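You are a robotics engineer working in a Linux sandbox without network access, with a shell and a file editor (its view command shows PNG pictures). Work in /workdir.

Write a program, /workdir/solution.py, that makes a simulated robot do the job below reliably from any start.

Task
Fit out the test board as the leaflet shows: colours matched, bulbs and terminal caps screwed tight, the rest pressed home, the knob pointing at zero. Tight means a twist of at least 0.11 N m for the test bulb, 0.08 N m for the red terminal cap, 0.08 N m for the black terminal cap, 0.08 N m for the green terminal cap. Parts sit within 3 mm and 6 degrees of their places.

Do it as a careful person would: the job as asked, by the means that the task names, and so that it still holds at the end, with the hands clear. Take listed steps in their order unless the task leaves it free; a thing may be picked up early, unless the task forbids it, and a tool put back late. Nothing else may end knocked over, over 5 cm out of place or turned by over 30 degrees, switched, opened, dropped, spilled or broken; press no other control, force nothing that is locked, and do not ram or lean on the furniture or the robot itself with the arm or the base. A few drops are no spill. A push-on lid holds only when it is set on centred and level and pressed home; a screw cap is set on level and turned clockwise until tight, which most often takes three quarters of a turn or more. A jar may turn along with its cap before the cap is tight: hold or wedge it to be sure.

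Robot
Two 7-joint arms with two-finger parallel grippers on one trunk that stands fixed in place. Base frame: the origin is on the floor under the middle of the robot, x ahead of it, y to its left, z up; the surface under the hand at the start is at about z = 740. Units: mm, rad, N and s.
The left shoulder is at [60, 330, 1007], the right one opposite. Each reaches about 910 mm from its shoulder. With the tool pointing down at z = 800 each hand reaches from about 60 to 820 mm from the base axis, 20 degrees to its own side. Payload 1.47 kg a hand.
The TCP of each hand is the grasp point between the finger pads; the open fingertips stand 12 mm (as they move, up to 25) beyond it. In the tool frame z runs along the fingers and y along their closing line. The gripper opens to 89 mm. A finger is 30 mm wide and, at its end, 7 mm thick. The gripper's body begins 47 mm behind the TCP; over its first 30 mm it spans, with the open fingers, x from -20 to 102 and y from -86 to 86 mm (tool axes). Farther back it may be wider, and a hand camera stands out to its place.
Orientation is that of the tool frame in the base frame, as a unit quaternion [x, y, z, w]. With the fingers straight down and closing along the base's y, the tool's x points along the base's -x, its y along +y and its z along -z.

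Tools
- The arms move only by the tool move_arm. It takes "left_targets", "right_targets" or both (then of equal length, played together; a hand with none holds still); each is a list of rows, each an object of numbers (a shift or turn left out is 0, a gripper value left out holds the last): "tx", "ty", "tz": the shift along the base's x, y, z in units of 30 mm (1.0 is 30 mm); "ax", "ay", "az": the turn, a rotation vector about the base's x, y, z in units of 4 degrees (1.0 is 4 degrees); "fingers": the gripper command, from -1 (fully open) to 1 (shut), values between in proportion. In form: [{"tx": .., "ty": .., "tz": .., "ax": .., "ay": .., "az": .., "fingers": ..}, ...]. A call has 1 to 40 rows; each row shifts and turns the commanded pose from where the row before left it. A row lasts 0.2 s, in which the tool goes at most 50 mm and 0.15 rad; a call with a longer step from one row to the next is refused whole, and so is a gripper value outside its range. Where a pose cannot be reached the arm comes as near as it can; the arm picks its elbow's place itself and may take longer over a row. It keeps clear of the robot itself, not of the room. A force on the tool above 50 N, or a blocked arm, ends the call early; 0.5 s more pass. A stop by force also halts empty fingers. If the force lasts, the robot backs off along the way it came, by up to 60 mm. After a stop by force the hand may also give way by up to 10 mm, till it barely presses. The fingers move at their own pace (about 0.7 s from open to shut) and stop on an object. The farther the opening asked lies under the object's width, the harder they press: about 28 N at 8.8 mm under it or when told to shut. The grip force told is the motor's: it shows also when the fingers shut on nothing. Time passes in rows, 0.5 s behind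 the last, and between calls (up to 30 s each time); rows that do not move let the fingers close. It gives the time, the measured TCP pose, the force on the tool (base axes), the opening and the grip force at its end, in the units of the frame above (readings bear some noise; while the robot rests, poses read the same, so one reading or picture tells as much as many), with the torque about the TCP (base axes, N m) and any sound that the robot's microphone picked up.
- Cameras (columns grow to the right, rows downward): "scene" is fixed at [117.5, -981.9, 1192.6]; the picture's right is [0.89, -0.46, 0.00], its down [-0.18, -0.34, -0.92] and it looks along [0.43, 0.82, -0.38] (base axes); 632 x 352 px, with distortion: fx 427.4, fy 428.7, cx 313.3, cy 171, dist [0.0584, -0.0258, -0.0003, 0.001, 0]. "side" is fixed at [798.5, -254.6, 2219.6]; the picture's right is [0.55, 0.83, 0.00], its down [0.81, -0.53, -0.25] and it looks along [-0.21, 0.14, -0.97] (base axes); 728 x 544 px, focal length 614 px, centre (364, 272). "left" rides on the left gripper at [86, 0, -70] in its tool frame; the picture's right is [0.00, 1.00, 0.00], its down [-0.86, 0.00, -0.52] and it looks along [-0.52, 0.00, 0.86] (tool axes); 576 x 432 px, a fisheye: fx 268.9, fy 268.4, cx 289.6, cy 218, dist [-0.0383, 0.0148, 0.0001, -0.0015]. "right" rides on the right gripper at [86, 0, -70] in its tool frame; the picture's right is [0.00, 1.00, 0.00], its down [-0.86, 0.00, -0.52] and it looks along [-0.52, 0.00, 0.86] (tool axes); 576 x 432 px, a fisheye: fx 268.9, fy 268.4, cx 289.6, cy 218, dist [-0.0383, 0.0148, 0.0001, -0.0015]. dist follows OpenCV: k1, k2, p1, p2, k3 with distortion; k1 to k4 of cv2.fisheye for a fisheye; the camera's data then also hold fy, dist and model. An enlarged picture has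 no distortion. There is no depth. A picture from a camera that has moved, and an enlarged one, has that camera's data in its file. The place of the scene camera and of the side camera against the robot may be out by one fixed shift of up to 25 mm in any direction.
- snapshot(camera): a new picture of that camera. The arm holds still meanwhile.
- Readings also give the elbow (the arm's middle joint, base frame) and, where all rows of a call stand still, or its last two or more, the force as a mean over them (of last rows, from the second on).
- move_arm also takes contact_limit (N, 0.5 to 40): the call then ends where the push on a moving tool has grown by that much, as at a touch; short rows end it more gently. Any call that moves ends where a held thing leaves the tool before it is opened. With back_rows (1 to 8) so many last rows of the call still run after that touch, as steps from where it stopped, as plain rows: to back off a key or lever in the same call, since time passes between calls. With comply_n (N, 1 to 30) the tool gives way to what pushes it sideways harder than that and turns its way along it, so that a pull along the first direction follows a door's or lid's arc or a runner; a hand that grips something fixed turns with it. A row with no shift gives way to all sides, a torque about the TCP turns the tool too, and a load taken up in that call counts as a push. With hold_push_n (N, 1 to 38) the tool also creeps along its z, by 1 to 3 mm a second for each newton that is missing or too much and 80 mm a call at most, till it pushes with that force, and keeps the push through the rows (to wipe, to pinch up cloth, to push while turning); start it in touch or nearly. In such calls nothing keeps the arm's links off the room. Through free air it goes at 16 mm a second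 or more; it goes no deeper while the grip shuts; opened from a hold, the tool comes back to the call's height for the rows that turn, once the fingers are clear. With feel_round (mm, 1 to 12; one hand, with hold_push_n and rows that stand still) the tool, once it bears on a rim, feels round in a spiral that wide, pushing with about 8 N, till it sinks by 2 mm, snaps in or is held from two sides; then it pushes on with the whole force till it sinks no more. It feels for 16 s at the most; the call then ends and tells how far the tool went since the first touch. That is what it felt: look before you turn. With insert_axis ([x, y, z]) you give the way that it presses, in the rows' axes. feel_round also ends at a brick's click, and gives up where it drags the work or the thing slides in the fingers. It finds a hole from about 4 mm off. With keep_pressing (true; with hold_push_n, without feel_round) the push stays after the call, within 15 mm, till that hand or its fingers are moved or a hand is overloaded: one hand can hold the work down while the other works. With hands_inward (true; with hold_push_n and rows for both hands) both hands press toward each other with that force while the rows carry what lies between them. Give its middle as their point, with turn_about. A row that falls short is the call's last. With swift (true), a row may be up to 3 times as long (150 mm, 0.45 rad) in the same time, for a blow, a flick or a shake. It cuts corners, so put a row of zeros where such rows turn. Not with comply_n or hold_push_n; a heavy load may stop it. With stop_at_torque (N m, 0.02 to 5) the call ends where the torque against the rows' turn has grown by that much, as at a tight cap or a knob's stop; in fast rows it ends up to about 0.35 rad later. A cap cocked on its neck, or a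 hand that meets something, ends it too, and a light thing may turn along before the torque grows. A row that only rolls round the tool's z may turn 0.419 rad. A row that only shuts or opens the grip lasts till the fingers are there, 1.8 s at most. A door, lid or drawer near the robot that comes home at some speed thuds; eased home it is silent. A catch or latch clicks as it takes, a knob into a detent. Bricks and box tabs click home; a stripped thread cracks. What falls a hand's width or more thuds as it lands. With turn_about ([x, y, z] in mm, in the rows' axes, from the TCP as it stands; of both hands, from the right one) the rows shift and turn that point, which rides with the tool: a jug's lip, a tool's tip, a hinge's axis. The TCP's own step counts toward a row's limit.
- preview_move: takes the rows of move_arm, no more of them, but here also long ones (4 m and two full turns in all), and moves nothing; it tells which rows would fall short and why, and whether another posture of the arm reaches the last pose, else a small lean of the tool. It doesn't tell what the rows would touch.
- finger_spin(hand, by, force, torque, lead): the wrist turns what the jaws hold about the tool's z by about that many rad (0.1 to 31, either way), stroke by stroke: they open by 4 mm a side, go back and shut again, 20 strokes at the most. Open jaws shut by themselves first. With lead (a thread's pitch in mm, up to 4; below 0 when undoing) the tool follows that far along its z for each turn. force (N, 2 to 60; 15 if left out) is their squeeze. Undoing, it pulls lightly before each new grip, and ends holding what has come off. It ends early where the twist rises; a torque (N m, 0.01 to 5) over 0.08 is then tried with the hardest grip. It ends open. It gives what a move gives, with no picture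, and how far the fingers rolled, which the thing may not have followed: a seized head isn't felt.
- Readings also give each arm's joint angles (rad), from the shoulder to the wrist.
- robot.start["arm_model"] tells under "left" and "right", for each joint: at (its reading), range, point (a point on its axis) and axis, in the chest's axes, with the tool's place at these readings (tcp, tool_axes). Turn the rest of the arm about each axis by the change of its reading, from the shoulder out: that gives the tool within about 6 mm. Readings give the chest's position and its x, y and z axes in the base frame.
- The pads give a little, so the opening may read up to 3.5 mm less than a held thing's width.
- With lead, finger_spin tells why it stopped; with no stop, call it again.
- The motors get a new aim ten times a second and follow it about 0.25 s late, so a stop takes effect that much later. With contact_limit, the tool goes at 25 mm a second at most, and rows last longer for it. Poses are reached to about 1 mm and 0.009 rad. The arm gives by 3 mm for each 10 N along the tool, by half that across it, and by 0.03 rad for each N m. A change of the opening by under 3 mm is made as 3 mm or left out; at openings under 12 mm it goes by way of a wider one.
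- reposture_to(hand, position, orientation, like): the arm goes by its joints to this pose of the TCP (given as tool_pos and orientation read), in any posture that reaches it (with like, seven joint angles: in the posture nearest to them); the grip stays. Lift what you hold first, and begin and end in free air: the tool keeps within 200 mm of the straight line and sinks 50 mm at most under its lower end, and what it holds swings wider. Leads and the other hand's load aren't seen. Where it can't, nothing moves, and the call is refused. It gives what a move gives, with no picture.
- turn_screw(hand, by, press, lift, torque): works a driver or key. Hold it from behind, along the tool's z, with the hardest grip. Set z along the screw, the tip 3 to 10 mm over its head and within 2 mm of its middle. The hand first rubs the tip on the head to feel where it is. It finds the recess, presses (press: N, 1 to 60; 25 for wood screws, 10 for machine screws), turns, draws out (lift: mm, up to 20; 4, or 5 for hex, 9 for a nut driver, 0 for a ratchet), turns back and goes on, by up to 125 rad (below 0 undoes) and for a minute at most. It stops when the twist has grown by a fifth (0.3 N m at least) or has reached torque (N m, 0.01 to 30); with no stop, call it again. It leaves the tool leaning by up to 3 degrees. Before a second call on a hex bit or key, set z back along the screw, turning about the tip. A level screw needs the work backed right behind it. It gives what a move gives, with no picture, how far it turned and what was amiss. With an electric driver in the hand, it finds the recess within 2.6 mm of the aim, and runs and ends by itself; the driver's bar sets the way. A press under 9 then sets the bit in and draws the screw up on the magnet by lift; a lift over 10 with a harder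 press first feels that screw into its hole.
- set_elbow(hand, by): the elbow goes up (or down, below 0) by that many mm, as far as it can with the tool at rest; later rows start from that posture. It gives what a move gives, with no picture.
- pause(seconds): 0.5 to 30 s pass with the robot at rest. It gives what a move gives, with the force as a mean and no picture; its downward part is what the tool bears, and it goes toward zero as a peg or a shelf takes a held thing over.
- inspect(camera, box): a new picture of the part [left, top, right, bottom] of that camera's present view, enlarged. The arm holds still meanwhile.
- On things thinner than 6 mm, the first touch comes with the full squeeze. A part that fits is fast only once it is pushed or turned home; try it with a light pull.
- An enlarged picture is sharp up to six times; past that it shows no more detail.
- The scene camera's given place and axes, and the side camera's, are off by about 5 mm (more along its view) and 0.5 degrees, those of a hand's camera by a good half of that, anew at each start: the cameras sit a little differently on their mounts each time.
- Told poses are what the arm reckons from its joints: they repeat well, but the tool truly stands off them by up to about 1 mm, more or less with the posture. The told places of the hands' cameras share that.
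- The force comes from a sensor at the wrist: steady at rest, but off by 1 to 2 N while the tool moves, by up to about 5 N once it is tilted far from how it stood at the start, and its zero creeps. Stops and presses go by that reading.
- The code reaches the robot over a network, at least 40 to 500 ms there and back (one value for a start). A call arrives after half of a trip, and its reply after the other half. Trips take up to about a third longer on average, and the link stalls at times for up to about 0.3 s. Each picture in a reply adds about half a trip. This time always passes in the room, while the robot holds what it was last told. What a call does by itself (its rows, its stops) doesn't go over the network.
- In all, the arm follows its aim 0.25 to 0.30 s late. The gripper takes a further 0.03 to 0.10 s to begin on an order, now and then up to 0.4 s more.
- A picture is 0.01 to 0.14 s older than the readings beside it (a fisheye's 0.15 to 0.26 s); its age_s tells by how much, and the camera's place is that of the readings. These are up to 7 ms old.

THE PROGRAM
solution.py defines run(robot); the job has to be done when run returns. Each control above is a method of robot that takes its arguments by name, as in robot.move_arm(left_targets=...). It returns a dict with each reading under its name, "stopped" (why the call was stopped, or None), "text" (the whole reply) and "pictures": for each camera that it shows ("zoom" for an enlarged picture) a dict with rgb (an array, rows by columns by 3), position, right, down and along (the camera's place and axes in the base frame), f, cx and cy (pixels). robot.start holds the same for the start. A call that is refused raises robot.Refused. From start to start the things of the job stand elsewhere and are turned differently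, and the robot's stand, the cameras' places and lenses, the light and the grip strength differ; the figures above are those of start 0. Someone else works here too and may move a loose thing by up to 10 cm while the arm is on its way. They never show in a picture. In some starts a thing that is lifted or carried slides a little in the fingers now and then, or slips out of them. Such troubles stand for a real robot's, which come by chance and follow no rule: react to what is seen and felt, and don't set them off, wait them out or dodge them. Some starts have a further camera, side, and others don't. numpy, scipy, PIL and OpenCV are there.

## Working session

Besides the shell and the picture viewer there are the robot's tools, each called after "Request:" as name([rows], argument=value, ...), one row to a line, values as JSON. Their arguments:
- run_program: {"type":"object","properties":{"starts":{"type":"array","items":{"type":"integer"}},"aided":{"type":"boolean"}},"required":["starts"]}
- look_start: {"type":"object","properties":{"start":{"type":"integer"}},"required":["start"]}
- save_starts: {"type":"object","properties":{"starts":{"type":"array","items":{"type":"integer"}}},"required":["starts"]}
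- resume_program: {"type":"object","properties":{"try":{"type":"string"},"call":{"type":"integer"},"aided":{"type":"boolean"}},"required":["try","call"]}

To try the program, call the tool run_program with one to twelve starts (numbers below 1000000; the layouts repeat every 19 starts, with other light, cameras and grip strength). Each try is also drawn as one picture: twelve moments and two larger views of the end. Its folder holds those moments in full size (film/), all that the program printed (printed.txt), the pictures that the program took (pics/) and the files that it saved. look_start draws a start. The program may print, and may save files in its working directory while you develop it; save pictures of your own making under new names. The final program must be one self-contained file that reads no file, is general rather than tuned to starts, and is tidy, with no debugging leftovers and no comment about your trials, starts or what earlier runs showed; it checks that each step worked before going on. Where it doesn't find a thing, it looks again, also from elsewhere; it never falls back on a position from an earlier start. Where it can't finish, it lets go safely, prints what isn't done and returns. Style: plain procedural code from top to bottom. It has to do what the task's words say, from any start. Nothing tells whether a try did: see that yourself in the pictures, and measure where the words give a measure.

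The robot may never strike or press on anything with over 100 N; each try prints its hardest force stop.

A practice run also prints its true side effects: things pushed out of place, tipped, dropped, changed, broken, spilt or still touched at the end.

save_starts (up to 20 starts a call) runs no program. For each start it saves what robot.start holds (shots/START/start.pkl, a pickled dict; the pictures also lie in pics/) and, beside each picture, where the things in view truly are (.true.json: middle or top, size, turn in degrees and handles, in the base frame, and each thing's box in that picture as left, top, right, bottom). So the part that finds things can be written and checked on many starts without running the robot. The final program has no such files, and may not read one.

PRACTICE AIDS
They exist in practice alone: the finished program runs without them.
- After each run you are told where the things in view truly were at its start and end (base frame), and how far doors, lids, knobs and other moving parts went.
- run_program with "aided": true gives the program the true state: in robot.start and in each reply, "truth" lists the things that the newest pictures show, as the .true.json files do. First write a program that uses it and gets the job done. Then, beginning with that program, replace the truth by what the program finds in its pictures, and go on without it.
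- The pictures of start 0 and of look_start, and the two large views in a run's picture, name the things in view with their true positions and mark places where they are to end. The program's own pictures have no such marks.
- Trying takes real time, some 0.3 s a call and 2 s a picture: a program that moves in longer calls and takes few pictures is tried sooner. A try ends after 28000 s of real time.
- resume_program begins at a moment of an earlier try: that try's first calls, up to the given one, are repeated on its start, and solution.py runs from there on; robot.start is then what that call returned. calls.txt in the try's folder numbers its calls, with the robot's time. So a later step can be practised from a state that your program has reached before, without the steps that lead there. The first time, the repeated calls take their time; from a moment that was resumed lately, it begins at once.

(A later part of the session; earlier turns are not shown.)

```bash
cd /workdir && ls dev dev/src && wc -l dev/src/*.py && cat dev/src/i_work.py
```

```text
dev:
ba.py
build.py
cal0.pkl
cam0.py
data.py
dbg.py
dbg_leg.py
drops.py
dry.py
dryall.sh
e1.py
e2.py
e3.py
e4.py
e5.py
e6.py
e7.py
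ends.py
ev.py
evalall.sh
evaldet.py
evaldrop.py
evalplan.py
fake.py
kin.py
lg.sh
mont.py
pinset.py
pintest.py
pm.py
scene0.pkl
scene1.pkl
scene10.pkl
scene11.pkl
scene12.pkl
scene13.pkl
scene14.pkl
scene15.pkl
scene16.pkl
scene17.pkl
scene18.pkl
scene2.pkl
scene3.pkl
scene4.pkl
scene5.pkl
scene6.pkl
scene7.pkl
scene8.pkl
scene9.pkl
shapefit.py
show.py
sk.py
smallset.py
src
src_016
src_022
src_025
src_031
st.py
stack.py
topview.py
x0.py
x1.py

dev/src:
a_base.py
b_shapes.py
c_motion.py
d_views.py
e_scene.py
f_fit.py
g_find.py
h_plan.py
i_work.py
   168 dev/src/a_base.py
   171 dev/src/b_shapes.py
   285 dev/src/c_motion.py
    96 dev/src/d_views.py
   233 dev/src/e_scene.py
   171 dev/src/f_fit.py
   279 dev/src/g_find.py
   293 dev/src/h_plan.py
   569 dev/src/i_work.py
  2265 total


# ---------------------------------------------------------------- keeping track of the parts

def missing_kinds():
    return [kind for kind in KINDS
            for _ in range(sum(k is kind for k, _ in STEPS) - sum(part.kind is kind for part in world.parts))]


def forget(part):
    world.parts = [other for other in world.parts if other is not part]
    world.held = {hand: None if held is part else held for hand, held in world.held.items()}
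    redraw()


def lose(part, spot, why):
    """Gives up what is known of a part; the surroundings of the spot will be looked at next."""
    forget(part)
    world.to_look_at.append(np.r_[spot[:2], world.table])
    raise Setback("the " + part.kind.name + " " + why)


def take_stock(views):
    """Brings the list of loose parts up to date with new views."""
    views = [view for view in views if view is not None]
    for part in loose_parts():
        showing = views_of([view for view in views if shows(view, middle(part), part.kind.radius)], middle(part), 0)
        if len(showing) > 1:
            place, fit = settle(part, showing)
            log("  stock", part.kind.name, middle(part), part.fit, fit, apart(place, part.pose))  #DBG
            if fit < 0.7 * min(part.fit, 1):
                forget(part)
    world.parts += detect(views, missing_kinds(), world.parts)
    redraw()


def look_round(spot, hands=HANDS):
    take_stock([look(spot, 190, 330, lean - Z, hands) for lean in (0.25 * Y, -0.25 * Y, -0.25 * X)])


def survey_again():
    world.survey_due, views = False, survey()
    map_fixtures(views)
    take_stock(views)


# ---------------------------------------------------------------- picking up and laying down

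def withdraw(hand, vector):
    """Moves a hand straight out of a tight spot. After a push the arm may need to be told twice."""
    goal = shift(vector) @ tool(hand)
    if straight(hand, goal, 15) is None and not close(tool(hand), goal, 4, 5):
        straight(hand, goal, 15)


def shuts_on(hand, width):
    return -4.5 < set_fingers(hand, 0) - width < 2.5


def take(hand, part, own, grip_pose, use):
    """Notes that a hand, meant to be at grip_pose, has shut on a part whose pose was own; the pads centre it."""
    off = apply(inverse(tool(hand)), grip_pose[:3, 3]) * [1, 0, 1]
    part.grip[hand] = shift(off) @ inverse(grip_pose) @ own
    part.pose, part.use, part.width = None, use, opening(hand)
    world.held[hand] = part
    redraw()


def check_held(hand):
    part = world.held[hand]
    if opening(hand) < min(part.width - 6, 5):
        lose(part, tool(hand)[:3, 3], "slipped out of the fingers")


def along_pads(grip, measured, pivot):
    """Of a measured change of grip, only what the pads allow: a slide along them and a swivel between them."""
    slide = (apply(measured @ inverse(grip), pivot) - pivot) * [1, 0, 1]
    return shift(pivot + slide) @ turn(Y, np.degrees(twist(grip, measured)[1])) @ shift(-pivot) @ grip


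def check_grip(hand, cameras):
    """Measures how a part sits in a hand with the cameras of these hands. One alone only tells of a clear slide."""
    part, place, both = world.held[hand], tool(hand), len(cameras) > 1
    kind, grip = part.kind, part.grip[hand]
    views = [photo(camera, apply(place @ grip, kind.middle), kind.radius + 12) for camera in cameras]
    check_held(hand)
    points, sights = apply(grip, kind.points), [(view, place) for view in views]
    pinched = points[(np.abs(points[:, 0]) < 15) & (points[:, 2] < tip(part.width))]
    downward = unit(-place[2, :3] * [1, 0, 1] + 0.01 * Z)
    axes = frame(np.cross(Y, downward), downward, pinched.mean(0) * [1, 0, 1] if len(pinched) else tip(part.width) * Z)
    measured, fit = refine(kind, grip, sights, axes, (2 if both else 0.4, 0.5, 2.5, 0.7, 3, 0.7))
    if fit < 0.9:
        wider = refine(kind, grip, sights, axes, (5 if both else 1, 0.5, 6, 1, 12, 1))
        measured, fit = wider if wider[1] > fit + 0.08 else (measured, fit)
    if not both:
        measured = along_pads(grip, measured, axes[:3, 3])
    elif kind.family == "capacitor":
        measured = inverse(place) @ find_pins(kind, place @ measured, views, 7 if part.use == "axial" else np.inf)
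    if kind.small and kind.family != "lens":
        measured = inverse(place) @ find_bore(kind, place @ measured, views)
    change = apply(measured, kind.bottom * Z) - apply(grip, kind.bottom * Z)
    slid = np.linalg.norm(change) > 2 or measured[:3, 2] @ grip[:3, 2] < np.cos(np.radians(6))
    log("  grip", kind.name, hand, len(cameras), "fit", fit, "foot moved", change, "turned", np.degrees(twist(grip, measured)), "SLID" * bool(slid))  #DBG
    event("grip", kind=kind.name, views=[v.number for v in views], before=tool(hand) @ grip, pose=tool(hand) @ measured, fit=fit)  #DBG
    clear = fit > (0.42 if kind is BULB else 0.5)
    if clear and (both or slid):
        part.grip[hand] = measured
    if both and not clear or part.grip[hand][:3, 2] @ grip[:3, 2] < 0:
        part.use = "carry"
        raise Setback("the " + kind.name + " is not held as it should be")
    if kind is KNOB and part.use == "axial":
        part.grip[hand] = inverse(place) @ aim_pointer(place @ part.grip[hand], views[0])


def recognise(part, view):
    """Checks in a close view that a part lies where it was, and corrects its pose."""
    place, fit = examine(part, [view])
    log("  hover", part.kind.name, "fit", part.fit, fit, "moved", apply(place, part.kind.middle) - middle(part), np.degrees(twist(part.pose, place)))  #DBG
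    event("hover", kind=part.kind.name, views=[view.number], before=part.pose, pose=place, fit=fit)  #DBG
    if fit < 0.55:
        lose(part, middle(part), "is not where it was")
    part.pose = place


def work_loose(hand, place, gap):
    """Rocks a gripped part under a pull, again and again with a fresh grip. Gives whether it comes free."""
    unladen = force_on(hand)[2]
    for rise in np.minimum(np.arange(16), 7):
        if nudge(hand, 10 * Z, *np.outer([1, 0, 0, -1, -1, 0, 0, 1] * 4, 18 * place[:3, 1]), 4 * Z):
            return False
        log("  rocked", tool(hand)[:3, 3], force_on(hand), force_on(OTHER[hand]))  #DBG
        if force_on(hand)[2] > unladen - 2:
            return True
        nudge(hand, -10 * Z)
        set_fingers(hand, gap)
        withdraw(hand, 10 * Z)
        approach(hand, shift(rise * Z) @ place, -Z)
        set_fingers(hand, 0)
    return False


def pick_up(grasp, stuck=False):
    part, hand, planned = grasp.part, grasp.hand, squared(grasp.part)
    log("PICK", part.kind.name, hand, grasp.use, middle(part), "cost", float(grasp.cost), "z", (planned @ grasp.tool)[:3, 2], "w", float(grasp.width), float(grasp.gap))  #DBG
    redraw()
    travel(hand, planned @ grasp.tool @ shift(-STANDOFF * Z), grasp.gap)
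    recognise(part, photo(hand, middle(part), part.kind.radius + 20))
    place = part.pose @ facing(part.kind, part.pose, planned[:3, 0]) @ grasp.tool
    redraw([part])
    room = finger_room(place, grasp.width)
    if not close(place, planned @ grasp.tool, *((1.5, 2.5) if room is None else (15, 15))):
        raise Setback("the " + part.kind.name + " has to be taken otherwise")
    gap = grasp.gap if room is None else room[1]
    if abs(gap - opening(hand)) > 2:
        set_fingers(hand, gap)
    unladen, spot, part.shown = force_on(hand)[2], middle(part), False
    if approach(hand, place, place[:3, 2]) < 2.5 and shuts_on(hand, grasp.width):
        take(hand, part, part.pose, place, grasp.use)
        if not stuck or work_loose(hand, place, gap):
            withdraw(hand, 60 * Z)
        check_held(hand)
        if force_on(hand)[2] > unladen - 6 and tool(hand)[2, 3] > place[2, 3] + 40:
            return
        approach(hand, place, -Z)
    world.failed_grasps.append(place)
    set_fingers(hand, gap)
    withdraw(hand, -STANDOFF * place[:3, 2])
    lose(part, spot, "could not be picked up")


def pull_out(planned):
    """Picks up a part that sticks in a rack while the other hand holds the rack down."""
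    redraw()
    kind, hand, place = planned.part.kind, OTHER[planned.hand], steadying(planned)
    log("HOLD", None if place is None else place[:3, 2:].T)  #DBG
    if place is None:
        world.failed_grasps.append(squared(planned.part) @ planned.tool)
        raise Setback("the rack of the " + kind.name + " cannot be held")
    travel(hand, shift(STANDOFF * Z) @ place, 0)
    unladen = force_on(hand)[2]
    try:
        approach(hand, shift(-5 * Z) @ place, -Z, slowly=9)
        for _ in range(6):
            if force_on(hand)[2] < unladen + 25:
                nudge(hand, -7 * Z)
        look_round(middle(planned.part), [planned.hand])
        redraw(loose_parts(kind))
        options = [grasp for part in loose_parts(kind) for grasp in grasps(planned.hand, part, "axial")]
        if not options or not close(tool(hand), place, 25, 10):
            raise Setback("the " + kind.name + " has to be taken otherwise")
        pick_up(min(options, key=lambda grasp: grasp.cost + apart(grasp.tool, planned.tool)[1] / 10), stuck=True)
    finally:
        withdraw(hand, (STANDOFF + 25) * Z)


def drag(grasp):
    """Presses lightly on a part with the shut fingertips and slides it over the table."""
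    part, hand = grasp.part, grasp.hand
    log("DRAG", part.kind.name, hand, middle(part), grasp.way, grasp.place[:3, 2])  #DBG
    redraw()
    travel(hand, shift(STANDOFF * Z) @ grasp.place, 0)
    if 1 < approach(hand, shift(-5 * Z) @ grasp.place, -Z, limit=3, slowly=9) < 9:
        follow(hand, between(tool(hand), shift(grasp.way) @ tool(hand), 2.5), hold_push_n=4)
    withdraw(hand, STANDOFF * Z)
    lose(part, middle(part), "had to be dragged free")


def let_go(hand, gap, own):
    """Opens a hand; its part then has the given pose."""
    world.held[hand].pose, world.held[hand] = own, None
    set_fingers(hand, gap)
    redraw()


def put_down(hand):
    """Lays a hand's part on the bare table, where it is easy to take again."""
    part = world.held[hand]
    check_grip(hand, [hand])
    own = None if part.setbacks > 4 else better_place(part.kind, hand, part.grip[hand], part.width, tool(hand)[:3, 3])
    if own is None:
        own = any_place(part.kind, hand, part.grip[hand], tool(hand)[:3, 3])
    log("PUT", part.kind.name, hand, own[:3, 3], "z", (own @ inverse(part.grip[hand]))[:3, 2])  #DBG
    travel(hand, shift(55 * Z) @ own @ inverse(part.grip[hand]))
    check_grip(hand, [hand])
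    lowest = apply(tool(hand) @ part.grip[hand], part.kind.corners)[:, 2].min()
    place = shift((world.table - lowest - 2) * Z) @ tool(hand)
    # A part that has swivelled in the fingers touches early, but gives way at a second touch.
    down = any(approach(hand, place, -Z, limit=4, slowly=7) < 10 for _ in range(4))
    check_held(hand)
    if not down:
        withdraw(hand, 50 * Z)
        world.to_look_at.append(np.r_[apply(own, part.kind.middle)[:2], world.table])
        raise Setback("something is in the way of the " + part.kind.name)
    let_go(hand, part.width + 16, own)
    withdraw(hand, 20 * Z - 40 * place[:3, 2])


# ---------------------------------------------------------------- from hand to hand

MEETING = np.array([430.0, 0, 915])


def presented(giver):
    """A held part's pose in its hand, rolled so that its x points where the hand that holds it sideways is."""
    part = world.held[giver]
    return part.grip[giver] @ facing(part.kind, part.grip[giver], -Z if part.use == "side" else X)


def receiving(giver):
    """The tool pose and opening with which the other hand takes a part, clear of the giver's fingers."""
    part, own = world.held[giver], presented(giver)
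    pads = apply(inverse(own), pad_points(round(part.width)))
    taken = pads[np.abs(pads[:, 0]) < 18, 2]
    if part.use != "axial":
        tips = shift(taken.max(initial=part.kind.hold - 2.5) * Z + 2.5 * Z) @ FROM_ABOVE
    else:
        tips = shift(taken.min(initial=part.kind.shank + 2.5) * Z - 17.5 * Z) @ SIDEWAYS @ shift(4.4 * Z)
    grip, width = gripped(part.kind, tips)
    return tool(giver) @ own @ inverse(grip), width


def present(giver):
    """Brings both hands together, at right angles or face to face, and measures the grip with both cameras."""
    use = world.held[giver].use
    side, rise = SIDE[OTHER[giver] if use == "axial" else giver], int(use != "foot")
    travel(giver, frame([0, side * rise, 1], [0, -side, rise], MEETING) @ inverse(presented(giver)))
    check_held(giver)
    place, width = receiving(giver)
    travel(OTHER[giver], place @ shift(-80 * Z), max(width + 18, 40))
    check_grip(giver, [giver, OTHER[giver]])
    world.held[giver].shown = True


def hand_over(giver):
    """Passes a part from a hand that holds it by the shank to one that takes it from the top, or back."""
    part, taker = world.held[giver], OTHER[giver]
    log("PASS", part.kind.name, giver, part.use)  #DBG
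    present(giver)
    place, width = receiving(giver)
    own, given_width = tool(giver) @ part.grip[giver], part.width
    if width < 8 or approach(taker, place, place[:3, 2]) > 2.5 or not shuts_on(taker, width):
        set_fingers(taker, width + 18)
        withdraw(taker, -80 * place[:3, 2])
        raise Setback("the " + part.kind.name + " could not be passed on")
    take(taker, part, own, place, "side" if part.use == "axial" else "axial")
    let_go(giver, given_width + 20, None)
    withdraw(giver, -70 * tool(giver)[:3, 2])
    check_grip(taker, [taker, giver])


# ---------------------------------------------------------------- setting parts in

PITCH = {"bulb": 3.6, "cap": 1.0}
TWIST = {"bulb": 0.15, "cap": 0.12}
LEAST_ROLL = 12.0  # rad; a thread that gets tight sooner is cocked
HEIGHT_DOUBT = 4.0  # by which a height felt with an arm may be out
PUSH = {"fuse": 24, "capacitor": 24, "link": 12, "knob": 8, "lens": 6, "bulb": 5, "cap": 5}  # with the part in the grip
GIVE_UP, GIVE_OUT = 0.85, 0.27  # mm by which an arm gives for each newton that it bears


def height_over(hand, seat):
    return (tool(hand) @ world.held[hand].grip[hand] - seat)[2, 3]


def force_on(hand):
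    return np.array(world.readings[hand + "_ft_force"])


def nudge(hand, *vectors, **options):
    """Shifts a hand's aim by one step after the other. Returns why it was stopped, or None."""
    rows = [dict(zip(("tx", "ty", "tz"), (vector / 30).tolist())) for vector in vectors]
    return call("move_arm", **{hand + "_targets": rows + [{}, {}]}, **options)["stopped"]


def snapped():
    """Whether something has snapped in, and has not popped out again."""
    return [sound for sound in world.sounds if sound in ("snap", "pop")][-1:] == ["snap"]


def sink(hand, goal, force, pinned=False):
    """Pushes a hand down step by step till it is as low as a point, bears with this force or something snaps.

    The hand keeps over the point till it first bears, and from then on gives way sideways, unless it is pinned.
    """
    zero, aim = force_on(hand), tool(hand)[:3, 3]
    inward = unit((SHOULDER[hand] - goal) * [1, 1, 0])
    push, lean, guided, world.sounds = 0 * Z, 0.0, False, []
    for _ in range(24):
        bearing, miss = pinned or push[2] > 1.5, goal - tool(hand)[:3, 3]
        guided = not pinned and (guided or bearing)
        stride = min(4 if bearing else 2.5, GIVE_UP * (force + 2 - push[2]))
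        more_lean = bearing * GIVE_OUT * (push[2] + stride / GIVE_UP) - lean
        aside = more_lean * inward + (0.2 * push * bearing + 0.7 * miss * (not guided)) * [1, 1, 0]
        if nudge(hand, aside - stride * Z) if push[2] < 26 else nudge(hand, aside, hold_push_n=min(push[2] + 8, 38)):
            return  # stopped, and so eased already
        aim, lean, push = aim + aside - stride * Z, lean + more_lean, force_on(hand) - zero
        log("     sink", float(stride), tool(hand)[:3, 3] - goal, "F", push, world.sounds)  #DBG
        if push[2] > force or tool(hand)[2, 3] < goal[2] or snapped():
            break
    nudge(hand, np.clip(tool(hand)[:3, 3] - aim, -15, 42))
    log("     eased", tool(hand)[:3, 3] - goal, "F", force_on(hand) - zero, world.sounds)  #DBG


def lead_in(hand, seat):
    """Sets a held part into its seat, feeling for the way if it must. Gives whether it sits there."""
    part = world.held[hand]
    kind, place = part.kind, seat @ inverse(part.grip[hand])
    well_in = kind.rim - (4 if kind.family in PITCH else 2.5)
    if approach(hand, shift((kind.rim + 3) * Z) @ place, -Z) > 5:
        return False
    log("  over", (tool(hand) - place)[:3, 3])  #DBG
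    sink(hand, place[:3, 3] - 2.5 * Z, min(PUSH[kind.family], 12))
    if not snapped() and height_over(hand, seat) > (kind.rim - 1 if kind.family == "capacitor" else well_in):
        nudge(hand, 0 * Z, hold_push_n=10, feel_round=3 if kind.small or part.setbacks else 2, insert_axis=[0, 0, -1])
        log("  felt", (tool(hand) - place)[:3, 3], world.sounds)  #DBG
    if not snapped() and PUSH[kind.family] > 12 and height_over(hand, seat) < kind.rim - 0.6:
        sink(hand, np.r_[tool(hand)[:2, 3], place[2, 3] - 2.5], PUSH[kind.family])
    if snapped():
        return True
    check_grip(hand, [hand])
    height = height_over(hand, seat)
    log("  sits", float(height), apart(tool(hand) @ part.grip[hand], shift(height * Z) @ seat))  #DBG
    return height < well_in and close(tool(hand) @ part.grip[hand], shift(height * Z) @ seat, 4.5, 4 if kind is KNOB else 8)


def touch_top(hand, kind, seat):
    """Feels for a part's top with the shut fingertips. Gives by how much it stands higher than when it is home."""
    on_top = frame(tool(hand)[:3, 0], -Z, seat[:3, 3] + (kind.top + tip(0) + 0.4) * Z)
    straight(hand, shift((kind.rim + 6) * Z) @ on_top, 15)
    set_fingers(hand, 0)
    approach(hand, shift(-7 * Z) @ on_top, -Z, limit=4, slowly=kind.rim + 8)
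    log("  touch at", float((tool(hand) - on_top)[2, 3]), world.sounds)  #DBG
    return (tool(hand) - on_top)[2, 3]


def press_home(hand, kind, seat):
    """Presses a part home unless it has snapped in already. Gives whether it is fast, and its height."""
    height = touch_top(hand, kind, seat)
    home = tool(hand)[:3, 3] - height * Z
    if not snapped() and height > -HEIGHT_DOUBT:
        sink(hand, home - HEIGHT_DOUBT * Z, 37.2, pinned=True)
        height = tool(hand)[2, 3] - home[2]
        if snapped() and height > HEIGHT_DOUBT:
            height = touch_top(hand, kind, seat)
    return snapped(), height


def screw_tight(hand, kind, seat):
    """Screws a part down, and off again unless it gets tight after all its turns. Gives whether it is, and its height."""
    gap, rolled, tight = opening(hand), 0.0, False
    for _ in range(3):
        if not tight:
            text = call("finger_spin", hand=hand, by=22, force=15, torque=TWIST[kind.family], lead=PITCH[kind.family])["text"]
            rolled += sum(map(float, re.findall(r"fingers rolled: (-?[\d.]+)", text)))
            tight = "rose to the torque" in text
    fast = tight and rolled > LEAST_ROLL
    if not fast:
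        call("finger_spin", hand=hand, by=-min(rolled + 4, 25), force=15, torque=0.3, lead=-PITCH[kind.family])
        set_fingers(hand, gap)
    return fast, touch_top(hand, kind, seat)


def turn_to_zero(hand, seat):
    """Turns the knob till its pointer is seen to stand at zero. Gives whether it does."""
    for _ in range(8):
        set_fingers(hand, 50)
        error = twist(aim_pointer(seat, photo(hand, apply(seat, KNOB.middle), KNOB.radius + 12)), seat)[2]
        log("  pointer off", float(np.degrees(error)))  #DBG
        if abs(error) < np.radians(3.5):
            return True
        place = frame(tool(hand)[:3, 0], -Z, apply(seat, (KNOB.hold + tip(32)) * Z))
        approach(hand, place, -Z)
        set_fingers(hand, 0)
        follow(hand, between(tool(hand), tool(hand) @ turn(Z, -np.degrees(error)), 5), stop_at_torque=0.2)
        set_fingers(hand, 50)
        withdraw(hand, 50 * Z)
    return False


def set_in(hand):
    """Brings a part held from the top to its seat and makes it fast there."""
    part = world.held[hand]
    kind = part.kind
    way = seating(kind, hand, part.grip[hand], part.width)
    if way is None:
        part.setbacks += 2
        raise Setback("the " + kind.name + " cannot be set in as it is held")
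    seat = way[1]
    log("SET", kind.name, hand, seat[:3, 3], "cost", float(way[0]))  #DBG
    travel(hand, shift(45 * Z) @ seat @ inverse(part.grip[hand]))
    check_grip(hand, [hand])
    room = finger_room(seat @ inverse(part.grip[hand]), part.width)
    gap = part.width + 8 if room is None else room[1]
    if not lead_in(hand, seat):
        withdraw(hand, 45 * Z)
        part.shown = False
        raise Setback("the " + kind.name + " did not go in")
    on_axis = frame(tool(hand)[:3, 0], -Z, [*(tool(hand) @ part.grip[hand])[:2, 3], tool(hand)[2, 3]])
    let_go(hand, gap, seat)
    if kind.family in PITCH:
        straight(hand, on_axis, 3)
    fast, height = (screw_tight if kind.family in PITCH else press_home)(hand, kind, seat)
    withdraw(hand, 40 * Z)
    if height < -HEIGHT_DOUBT:
        lose(part, seat[:3, 3], "is not in its seat")
    part.done = fast and height < HEIGHT_DOUBT
    if not part.done:
        part.pose = shift(height * Z) @ seat
        part.setbacks += 1
        raise Setback("the " + kind.name + " is not fast in its seat")
    if kind is KNOB and not turn_to_zero(hand, seat):
        world.not_done.append("the knob's pointer")
    set_fingers(hand, 60)  #DBG
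    view = photo(hand, middle(part), part.kind.radius + 15)  #DBG
    place, fit = refine(part.kind, seat, [(view, np.eye(4))], seat, (0.5, 0.5, 3, 1, 1, 2))  #DBG
    place = aim_pointer(place, view) if part.kind is KNOB else place  #DBG
    log("  seated", part.kind.name, fit, (place - seat)[:3, 3], np.degrees(twist(seat, place)))  #DBG
    event("seated", kind=part.kind.name, views=[view.number], before=seat, pose=place, fit=fit)  #DBG


# ---------------------------------------------------------------- the job

def holding_hand():
    return next((hand for hand in HANDS if world.held[hand] is not None), None)


def on_its_pins(part):
    return part.kind.family == "capacitor" and part.pose[2, 2] > 0.7 and not on_board(part.pose[:3, 3])


def fetch(kind):
    """Picks up a part of this kind, or clears the way for that."""
    grasp = choose_grasp(kind)
    if grasp is None:
        part = loose_parts(kind)[0]
        lose(part, middle(part), "cannot be reached")
    if grasp.use == "drag":
        drag(grasp)
    elif on_its_pins(grasp.part) and world.racks and grasp.part.pose[2, 3] > world.table + 13:
        pull_out(grasp)
    else:
        pick_up(grasp)


def advance(kind):
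    """Takes the next step toward having a part of this kind in its seat. Gives whether it is there."""
    hand = holding_hand()
    if hand is not None:
        part = world.held[hand]
        check_held(hand)
        unwanted = part.kind is not kind or part.use == "carry" or part.setbacks > 2
        if unwanted and (part.use != "axial" or part.kind.small or part.setbacks > 4):
            put_down(hand)
            part.setbacks = 0
        elif unwanted or part.use != "axial":
            hand_over(hand)
        elif not part.shown and (part.kind.family == "capacitor" or part.setbacks > 0):
            present(hand)
        else:
            set_in(hand)
            return True
    elif world.to_look_at:
        look_round(world.to_look_at.pop())
    elif world.survey_due or not loose_parts(kind):
        survey_again()
    else:
        fetch(kind)
    return False


def make_safe():
    """Takes the next step toward laying down any capacitor that stands on its pins, where it may topple
    or work a rack out of place. Gives whether none stands."""
    standing = list(filter(on_its_pins, loose_parts()))
    if holding_hand() or world.to_look_at:
        return advance(None)
    if standing:
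        world.survey_due = True
        fetch(standing[0].kind)
    return not standing


def persist(step, *arguments):
    """Takes steps toward an aim until it is reached or too much has gone wrong. Gives whether it is reached."""
    setbacks, last_survey = 0, world.surveys + 4
    for _ in range(80):
        try:
            if step(*arguments):
                return True
        except Setback as setback:
            print("Setback:", setback)
            log("SETBACK", setback)  #DBG
            setbacks += 1
            world.survey_due |= setbacks % 4 == 0
            if holding_hand():
                world.held[holding_hand()].setbacks += 1
        if setbacks > 14 or world.surveys >= last_survey:
            break
    return False


def hands_clear():
    """Lays down whatever is still held and takes both hands away from the table."""
    for hand in HANDS * 3:
        try:
            if world.held[hand] is not None:
                put_down(hand)
            rest(hand)
        except Setback as setback:
            print("Setback:", setback)
            if world.held[hand] is not None:
                world.held[hand].setbacks = 9


def run(robot):
    begin(robot)
    try:
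        take_stock(get_bearings())
    except Setback as setback:
        print("Nothing is done:", setback)
        return
    world.survey_due = bool(missing_kinds())
    persist(make_safe)
    while world.steps:
        if not persist(advance, world.steps[0][0]):
            world.not_done.append(world.steps[0][0].name)
        world.steps.pop(0)
    hands_clear()
    print("Not done: " + ", ".join(world.not_done) if world.not_done else "The board is fitted out.")
```

```bash
cd /workdir && cat dev/src/a_base.py dev/src/b_shapes.py
```

```text
"""Fits out the test board: fuses, bulbs, capacitors, links, knob, lenses, terminal caps.

The hand cameras survey the table and are trued up on the holes of the board. A part that stands
upright is taken from above. A part that lies is picked up by one hand and passed to the other,
which takes it along its axis. What is out of reach for that is first laid down somewhere better.
Lengths are in mm, poses are 4 x 4 matrices in the base frame.
"""
import re
from functools import lru_cache
from itertools import islice, product
from types import SimpleNamespace

import cv2
import numpy as np
from scipy.optimize import least_squares, linear_sum_assignment
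from scipy.spatial import ConvexHull
from scipy.spatial.distance import cdist
from scipy.spatial.transform import Rotation

HANDS = ("left", "right")
OTHER = {"left": "right", "right": "left"}
SIDE = {"left": 1, "right": -1}
X, Y, Z = np.eye(3)
OPEN = 89.0

world = SimpleNamespace()  # the robot, its last readings and all that is known of the table


class Setback(Exception):
    """A step did not work out; its part has to be looked for and tried again."""


# ---------------------------------------------------------------- poses

def unit(v):
    v = np.asarray(v, float)
    return v / np.maximum(np.linalg.norm(v, axis=-1, keepdims=True), 1e-9)


def heading(degrees):
    return np.array([np.cos(np.radians(degrees)), np.sin(np.radians(degrees)), 0.0])


def pose(rotation=np.eye(3), position=(0, 0, 0)):
    result = np.eye(4)
    result[:3, :3], result[:3, 3] = rotation, position
    return result


def shift(vector):
    return pose(position=vector)


def turn(axis, degrees):
    return pose(Rotation.from_rotvec(np.radians(degrees) * np.asarray(axis, float)).as_matrix())


def frame(x, z, position=(0, 0, 0)):
    """The pose with this z axis whose x axis is nearest to the given one."""
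    z = unit(z)
    y = unit(np.cross(z, x))
    return pose(np.column_stack([np.cross(y, z), y, z]), position)


def inverse(a):
    return pose(a[:3, :3].T, -a[:3, :3].T @ a[:3, 3])


def apply(a, points):
    return np.asarray(points, float) @ a[:3, :3].T + a[:3, 3]


def twist(a, b):
    """The rotation vector that turns pose a into pose b."""
    return Rotation.from_matrix(b[:3, :3] @ a[:3, :3].T).as_rotvec()


def apart(a, b):
    """Distance in mm and angle in degrees between two poses."""
    return np.linalg.norm(a[:3, 3] - b[:3, 3]), np.degrees(np.linalg.norm(twist(a, b)))


def close(a, b, distance, degrees):
    return bool(np.less(apart(a, b), (distance, degrees)).all())


# ---------------------------------------------------------------- the arms

SHOULDER = {"left": np.array([60.0, 330, 1007]), "right": np.array([60.0, -330, 1007])}
UPPER_ARM = np.array([52.5, 0, 293])
FOREARM = np.array([-77.5, 0, 342.5])
WRIST = np.array([-76.0, 0, 247])
JOINT_RANGE = np.array([[-2.95, 2.95], [-1.92, 1.95], [-2.95, 2.95], [0.2, 2.9],
                        [-2.95, 2.95], [-1.55, 3.0], [-2.95, 2.95]])
FLANGE_TO_TOOL = np.diag([-1.0, -1, 1])


def rotations(axis, angles):
    angles = np.asarray(angles, float)
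    result = np.zeros(angles.shape + (3, 3))
    i, j = (axis + 1) % 3, (axis + 2) % 3
    result[..., axis, axis] = 1
    result[..., i, i] = result[..., j, j] = np.cos(angles)
    result[..., j, i], result[..., i, j] = np.sin(angles), -np.sin(angles)
    return result


def elbow_and_wrist(hand, q):
    sign = -SIDE[hand]
    upper = rotations(2, sign * q[..., 0]) @ rotations(1, q[..., 1]) @ rotations(2, sign * q[..., 2])
    elbow = SHOULDER[hand] + upper @ UPPER_ARM
    return elbow, elbow + upper @ rotations(1, q[..., 3]) @ FOREARM


def tool_at(hand, q):
    links = [rotations(1, angle) if k % 2 else rotations(2, -SIDE[hand] * angle) for k, angle in enumerate(q)]
    link6 = np.linalg.multi_dot(links[:6])
    return pose(link6 @ links[6] @ FLANGE_TO_TOOL, elbow_and_wrist(hand, q)[1] + link6 @ WRIST)


def wrap(angle):
    return (angle + np.pi) % (2 * np.pi) - np.pi


def postures(hand, goal):
    """All joint angles that reach a tool pose, sampled along the last joint."""
    sign = -SIDE[hand]
    q7 = np.arange(-2.8, 2.8, 0.025)
    link6 = goal[:3, :3] @ FLANGE_TO_TOOL @ rotations(2, -sign * q7)
    reach = goal[:3, 3] - link6 @ WRIST - SHOULDER[hand]
    upper, fore = np.linalg.norm(UPPER_ARM), np.linalg.norm(FOREARM)
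    cosine = ((reach ** 2).sum(1) - upper ** 2 - fore ** 2) / (2 * upper * fore)
    q4 = np.arccos(np.clip(cosine, -1, 1)) + np.arctan2(*UPPER_ARM[::2]) - np.arctan2(*FOREARM[::2])
    in4 = rotations(1, -q4) @ UPPER_ARM + FOREARM
    in6 = np.einsum("nji,nj->ni", link6, reach)
    sine = -in6[:, 1] / in4[:, 0]
    possible = (np.abs(cosine) < 0.98) & (np.abs(sine) < 1)
    q7, q4, in4, in6, sine, link6 = (a[possible] for a in (q7, q4, in4, in6, sine, link6))
    found = []
    for q5 in (np.arcsin(sine), wrap(np.pi - np.arcsin(sine))):
        q6 = wrap(np.arctan2(in4[:, 0] * np.cos(q5), in4[:, 2]) - np.arctan2(in6[:, 0], in6[:, 2]))
        link3 = link6 @ rotations(1, -q6) @ rotations(2, -q5) @ rotations(1, -q4)
        for way in (1, -1):
            q1 = np.arctan2(way * link3[:, 1, 2], way * link3[:, 0, 2])
            q2 = way * np.arccos(np.clip(link3[:, 2, 2], -1, 1))
            q3 = np.arctan2(way * link3[:, 2, 1], -way * link3[:, 2, 0])
            found.append(np.column_stack([sign * q1, q2, sign * q3, q4, sign * q5, q6, q7]))
    q = np.vstack(found)
    return q[((q > JOINT_RANGE[:, 0]) & (q < JOINT_RANGE[:, 1])).all(1)]


def strain(q):
    """How awkward a posture is: twisted links, a wound-up or straight wrist, a stretched arm."""
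    return (0.6 * q[..., 2] ** 2 + 0.3 * q[..., 4] ** 2 + 4 * np.maximum(np.abs(q[..., 6]) - 2.3, 0) ** 2
            + 3 * np.maximum(0.9 - q[..., 3], 0) ** 2)


def posture(hand, goal, near=None):
    """The easiest joint angles, with the elbow up, that reach a tool pose; None if there are none."""
    if np.linalg.norm(apply(goal, -WRIST[2] * Z) - SHOULDER[hand]) > 725:
        return None
    q = postures(hand, goal)
    if near is not None:
        q = q[np.abs(q[:, 6] - near[6]) < 1.5]
    if not len(q):
        return None
    cost = strain(q) - elbow_and_wrist(hand, q)[0][:, 2] / 150
    return q[cost.argmin()] if strain(q[cost.argmin()]) < 2.2 else None


# ---------------------------------------------------------------- shapes, made of convex solids

def solid(points, colour=None):
    """The convex hull of the points, with its planes and its edges and the two faces at each."""
    points = np.asarray(points, float)
    hull = ConvexHull(points)
    ends, faces = [], []
    for face, (corners, neighbours) in enumerate(zip(hull.simplices, hull.neighbors)):
        for k, neighbour in enumerate(neighbours):
            normals = hull.equations[[face, neighbour], :3]
            if face < neighbour and normals[0] @ normals[1] < 0.9999:
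                ends.append(points[np.delete(corners, k)])
                faces.append(normals)
    return SimpleNamespace(points=points[hull.vertices], planes=np.unique(hull.equations.round(4), axis=0),
                           triangles=points[hull.simplices], ends=np.array(ends), faces=np.array(faces),
                           colour=colour)


def box(x, y, z):
    return np.array(list(product(x, y, z)), float)


def lathe(profile, y=0.0, sides=24):
    """Points of a round body about an axis along z; the profile lists radius and height."""
    return np.array([r * heading(360 * k / sides) + [0, y, z] for r, z in profile for k in range(sides)])


def surface(solids, spacing):
    """Points all over the solids, about that far apart."""
    points = []
    for a, b, c in np.vstack([s.triangles for s in solids]):
        count = int(max(np.linalg.norm(b - a), np.linalg.norm(c - a), np.linalg.norm(c - b)) / spacing) + 2
        i, j = np.triu_indices(count)
        points.append(a + np.outer(i, b - c) / (count - 1) + np.outer(j, c - a) / (count - 1))
    points = np.vstack(points)
    return points[np.unique((points / spacing).round(), axis=0, return_index=True)[1]]


def tip(width):
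    """How far the fingertips stand beyond the TCP at this opening."""
    return np.sqrt(55 ** 2 - (width / 2 - 9) ** 2) - 29.9


@lru_cache(None)
def finger_solids(width):
    inner, end = width / 2, tip(width)
    knuckle, level = 50 + 0.41 * width, -32 - 0.41 * width
    link = [(inner + 2, end - 40), (inner + 18, end - 42), (knuckle, level), (knuckle, level - 18), (15, -70)]
    finger = [box((-15, 15), (inner, inner + 7.5), (end - 40, end)),
              box((-8, 8), (inner + 7, inner + 13), (end - 42, end - 10)),
              np.array([(x, y, z) for x in (-13, 13) for y, z in link])]
    return [solid(points * [1, side, 1]) for points in finger for side in (1, -1)]


PALM = [solid(np.vstack([box((-21, 30), (-53, 53), (-47, -75)), lathe([(42, -120), (42, -160)], sides=8)])),
        solid(box((-57, -28), (-14, 14), (-78, -122))),
        solid(np.vstack([box((70, 112), (-17, 17), (-64, -100)), box((30, 40), (-17, 17), (-110, -150))]))]

PALM_POINTS = surface(PALM, 8.0)


@lru_cache(None)
def pad_points(width):
    return surface(finger_solids(width)[:4], 2.5)


@lru_cache(None)
def hand_points(width):
    """The hand's surface in the tool frame: dense at the fingers, sparser behind them."""
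    return np.vstack([pad_points(width), surface(finger_solids(width)[4:], 6.0), PALM_POINTS])


def edge_samples(solids):
    """Points about a millimetre apart on all edges, with direction, the faces beside them and their solid."""
    rows = []
    for number, body in enumerate(solids):
        for (a, b), faces in zip(body.ends, body.faces):
            length = np.linalg.norm(b - a)
            count = max(round(length), 1)
            rows += [np.r_[a + (b - a) * (k + 0.5) / count, unit(b - a), faces.ravel(), length / count, number]
                     for k in range(count)]
    rows = np.array(rows)
    return SimpleNamespace(points=rows[:, :3], along=rows[:, 3:6], faces=rows[:, 6:12].reshape(-1, 2, 3),
                           length=rows[:, 12], solid=rows[:, 13].astype(int))


# ---------------------------------------------------------------- the parts and the board
# A part's z runs up its axis from the face that meets its seat; its pins lie along its y.

def make_kind(name, family, solids, shank, hold, rim, waists, lying=90):
    """Heights on the axis: a hand that passes the part on keeps under shank, one that sets it in comes down to
    hold, one that only moves it takes a waist. At rim above its seat it may first meet it."""
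    corners = np.vstack([s.points for s in solids])
    low, high = corners.min(0), corners.max(0)
    return SimpleNamespace(name=name, family=family, solids=solids, colour=solids[0].colour, corners=corners,
                           points=surface(solids, 1.8), edges=edge_samples(solids), lying=lying,
                           shank=shank, hold=hold, rim=rim, waists=waists, round=family not in ("fuse", "link"),
                           small=high[2] < 20, bottom=low[2], top=high[2], middle=(low + high) / 2,
                           radius=np.linalg.norm(corners - (low + high) / 2, axis=1).max())


def pins(radius, length, spacing, colour):
    profile = [(0.45 * radius, -length), (radius, radius - length), (radius, 1)]
    return [solid(lathe(profile, y, 10), colour) for y in (-spacing, spacing)]


def arc(centre, radius, height, first=0, step=14):
    """The profile of a dome about a point on the axis, from that many degrees above its widest part."""
    return [(radius * np.cos(a), centre + height * np.sin(a)) for a in np.radians(np.arange(first, 90.1, step))]


def slab(x, y, z, rounding):
    """A box about the z axis with rounded edges."""
    core = box((rounding - x, x - rounding), (rounding - y, y - rounding), (z[0] + rounding, z[1] - rounding))
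    ball = lathe(arc(0, rounding, rounding, -90, 30), sides=12)
    return np.unique((core[:, None] + ball).reshape(-1, 3).round(6), axis=0)


FUSE = make_kind("fuse", "fuse",
                 [solid(slab(12, 27, (0, 9), 1.8), "white"), solid(slab(7, 21, (6, 24), 3), "white")]
                 + [solid(box((-0.75, 0.75), (y - 4, y + 4), (-12, 1)), "brass") for y in (-15, 15)],
                 shank=9, hold=11, rim=12, waists=[4.5], lying=108)
BULB = make_kind("bulb", "bulb",
                 [solid(lathe(arc(51.8, 22.7, 22.9, -42) + [(12.5, 28)]), "white"),
                  solid(lathe([(13, 23), (14, 31)]), "white"), solid(lathe([(4, 0), (13, 4.5), (13, 24)]), "metal")],
                 shank=22, hold=44, rim=21, waists=[52, 10], lying=79)
LINK = make_kind("link", "link", [solid(slab(6, 14.5, (0, 22), 3), "black")] + pins(2, 12, 9.5, "metal"),
                 shank=9, hold=4, rim=12, waists=[11, 6, 16])
CAPACITORS = [make_kind(colour + " capacitor", "capacitor",
                        [solid(lathe([(r - 0.5, 0), (r, 0.8), (r, top - 1.2), (r - 1.2, top)]), colour)]
                        + pins(1.5, 9, 6, "brass"), shank=top - 26, hold=top - 24, rim=9, waists=[top / 2, 9, top - 9])
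              for colour, r, top in (("black", 12.5, 46), ("yellow", 13.5, 50), ("blue", 15, 52), ("red", 16, 56))]
KNOB = make_kind("knob", "knob", [solid(lathe([(16, 0), (16, 17.2), (13.8, 18.8)]), "black")],
                 shank=7, hold=4, rim=10.5, waists=[9])
LENSES = [make_kind(colour + " lens", "lens", [solid(lathe([(8.5, 0)] + arc(11.2, 8.5, 5)), colour)],
                    shank=4, hold=2.5, rim=8.3, waists=[5]) for colour in ("orange", "green")]
CAPS = [make_kind(colour + " terminal cap", "cap", [solid(lathe([(9.4, 0), (9.4, 17), (8.6, 18)]), colour)],
                  shank=7, hold=5, rim=11.5, waists=[9]) for colour in ("red", "black", "green")]
KINDS = [FUSE, BULB, *CAPACITORS, LINK, KNOB, *LENSES, *CAPS]

# The board's frame lies in the middle of its face, x away from the robot.
BOARD_HEIGHT = 32.0
COLUMNS = (148, 92, 36, -20)
LINK_HOLES = {"OUT": -77.5, "IN": -58.5}

# The leaflet's steps in their order: the kind of part and its pose on the board.
STEPS = ([(FUSE, shift([72, y, 18]) @ turn(Z, 90)) for y in (-90, -145)]
         + [(BULB, shift([74, y, 6.5])) for y in (140, 60)]
         + [(kind, shift([6, y, 14.1])) for kind, y in zip(CAPACITORS, COLUMNS)]
         + [(LINK, shift([LINK_HOLES[way], y, 16.4]) @ turn(Z, 90)) for way, y in zip(("OUT", "IN", "IN", "OUT"), COLUMNS)]
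         + [(KNOB, shift([-8, -94, 4.5]))]
         + [(kind, shift([x, -156, 3])) for kind, x in zip(LENSES, (12, -26))]
         + [(kind, shift([-74, y, 10])) for kind, y in zip(CAPS, (-72, -116, -160))])

HOLES = np.array([(x, y, 16.45) for x in (-49, -68, -87) for y in COLUMNS]
                 + [(6, y + side, 14.15) for side in (-6, 6) for y in COLUMNS])

# The board and what stands on it, each body with its colour.
BOARD_BODIES = ([("cream", box((-114, 114), (-184, 184), (-BOARD_HEIGHT, 0)))]
                + [(colour, box((50, 98), (-44, 4), (0, 12))) for colour in ("black", "white")]
                + [("white", box((-11, 11), (183 * side, 207 * side), (-BOARD_HEIGHT, -26))) for side in (-1, 1)]
                + [("white", box((-96, -40), (y - 9, y + 9), (0, 16))) for y in COLUMNS]
                + [("white", box((42, 102), (y - 15, y + 15), (0, 18))) for y in (-90, -145)]
                + [(colour, lathe([(radius, 0), (radius, height)], y) + x * X) for colour, x, y, radius, height in
                   [("black", 6, y, 17, 14) for y in COLUMNS]
                   + [(colour, 74, y, r, 27.5) for y in (140, 60) for colour, r in (("white", 22), ("orange", 15))]
                   + [("white", -8, -94, 4, 15), ("white", 12, -156, 6, 11.5), ("white", -26, -156, 6, 11.5)]
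                   + [(kind.colour, *seat[:2, 3], *size) for kind, seat in STEPS for size in
                      {"capacitor": [(22, 0.1)], "lens": [(13, 0.1)], "cap": [(11, 10), (3, 21.5)]}.get(kind.family, ())]])
```

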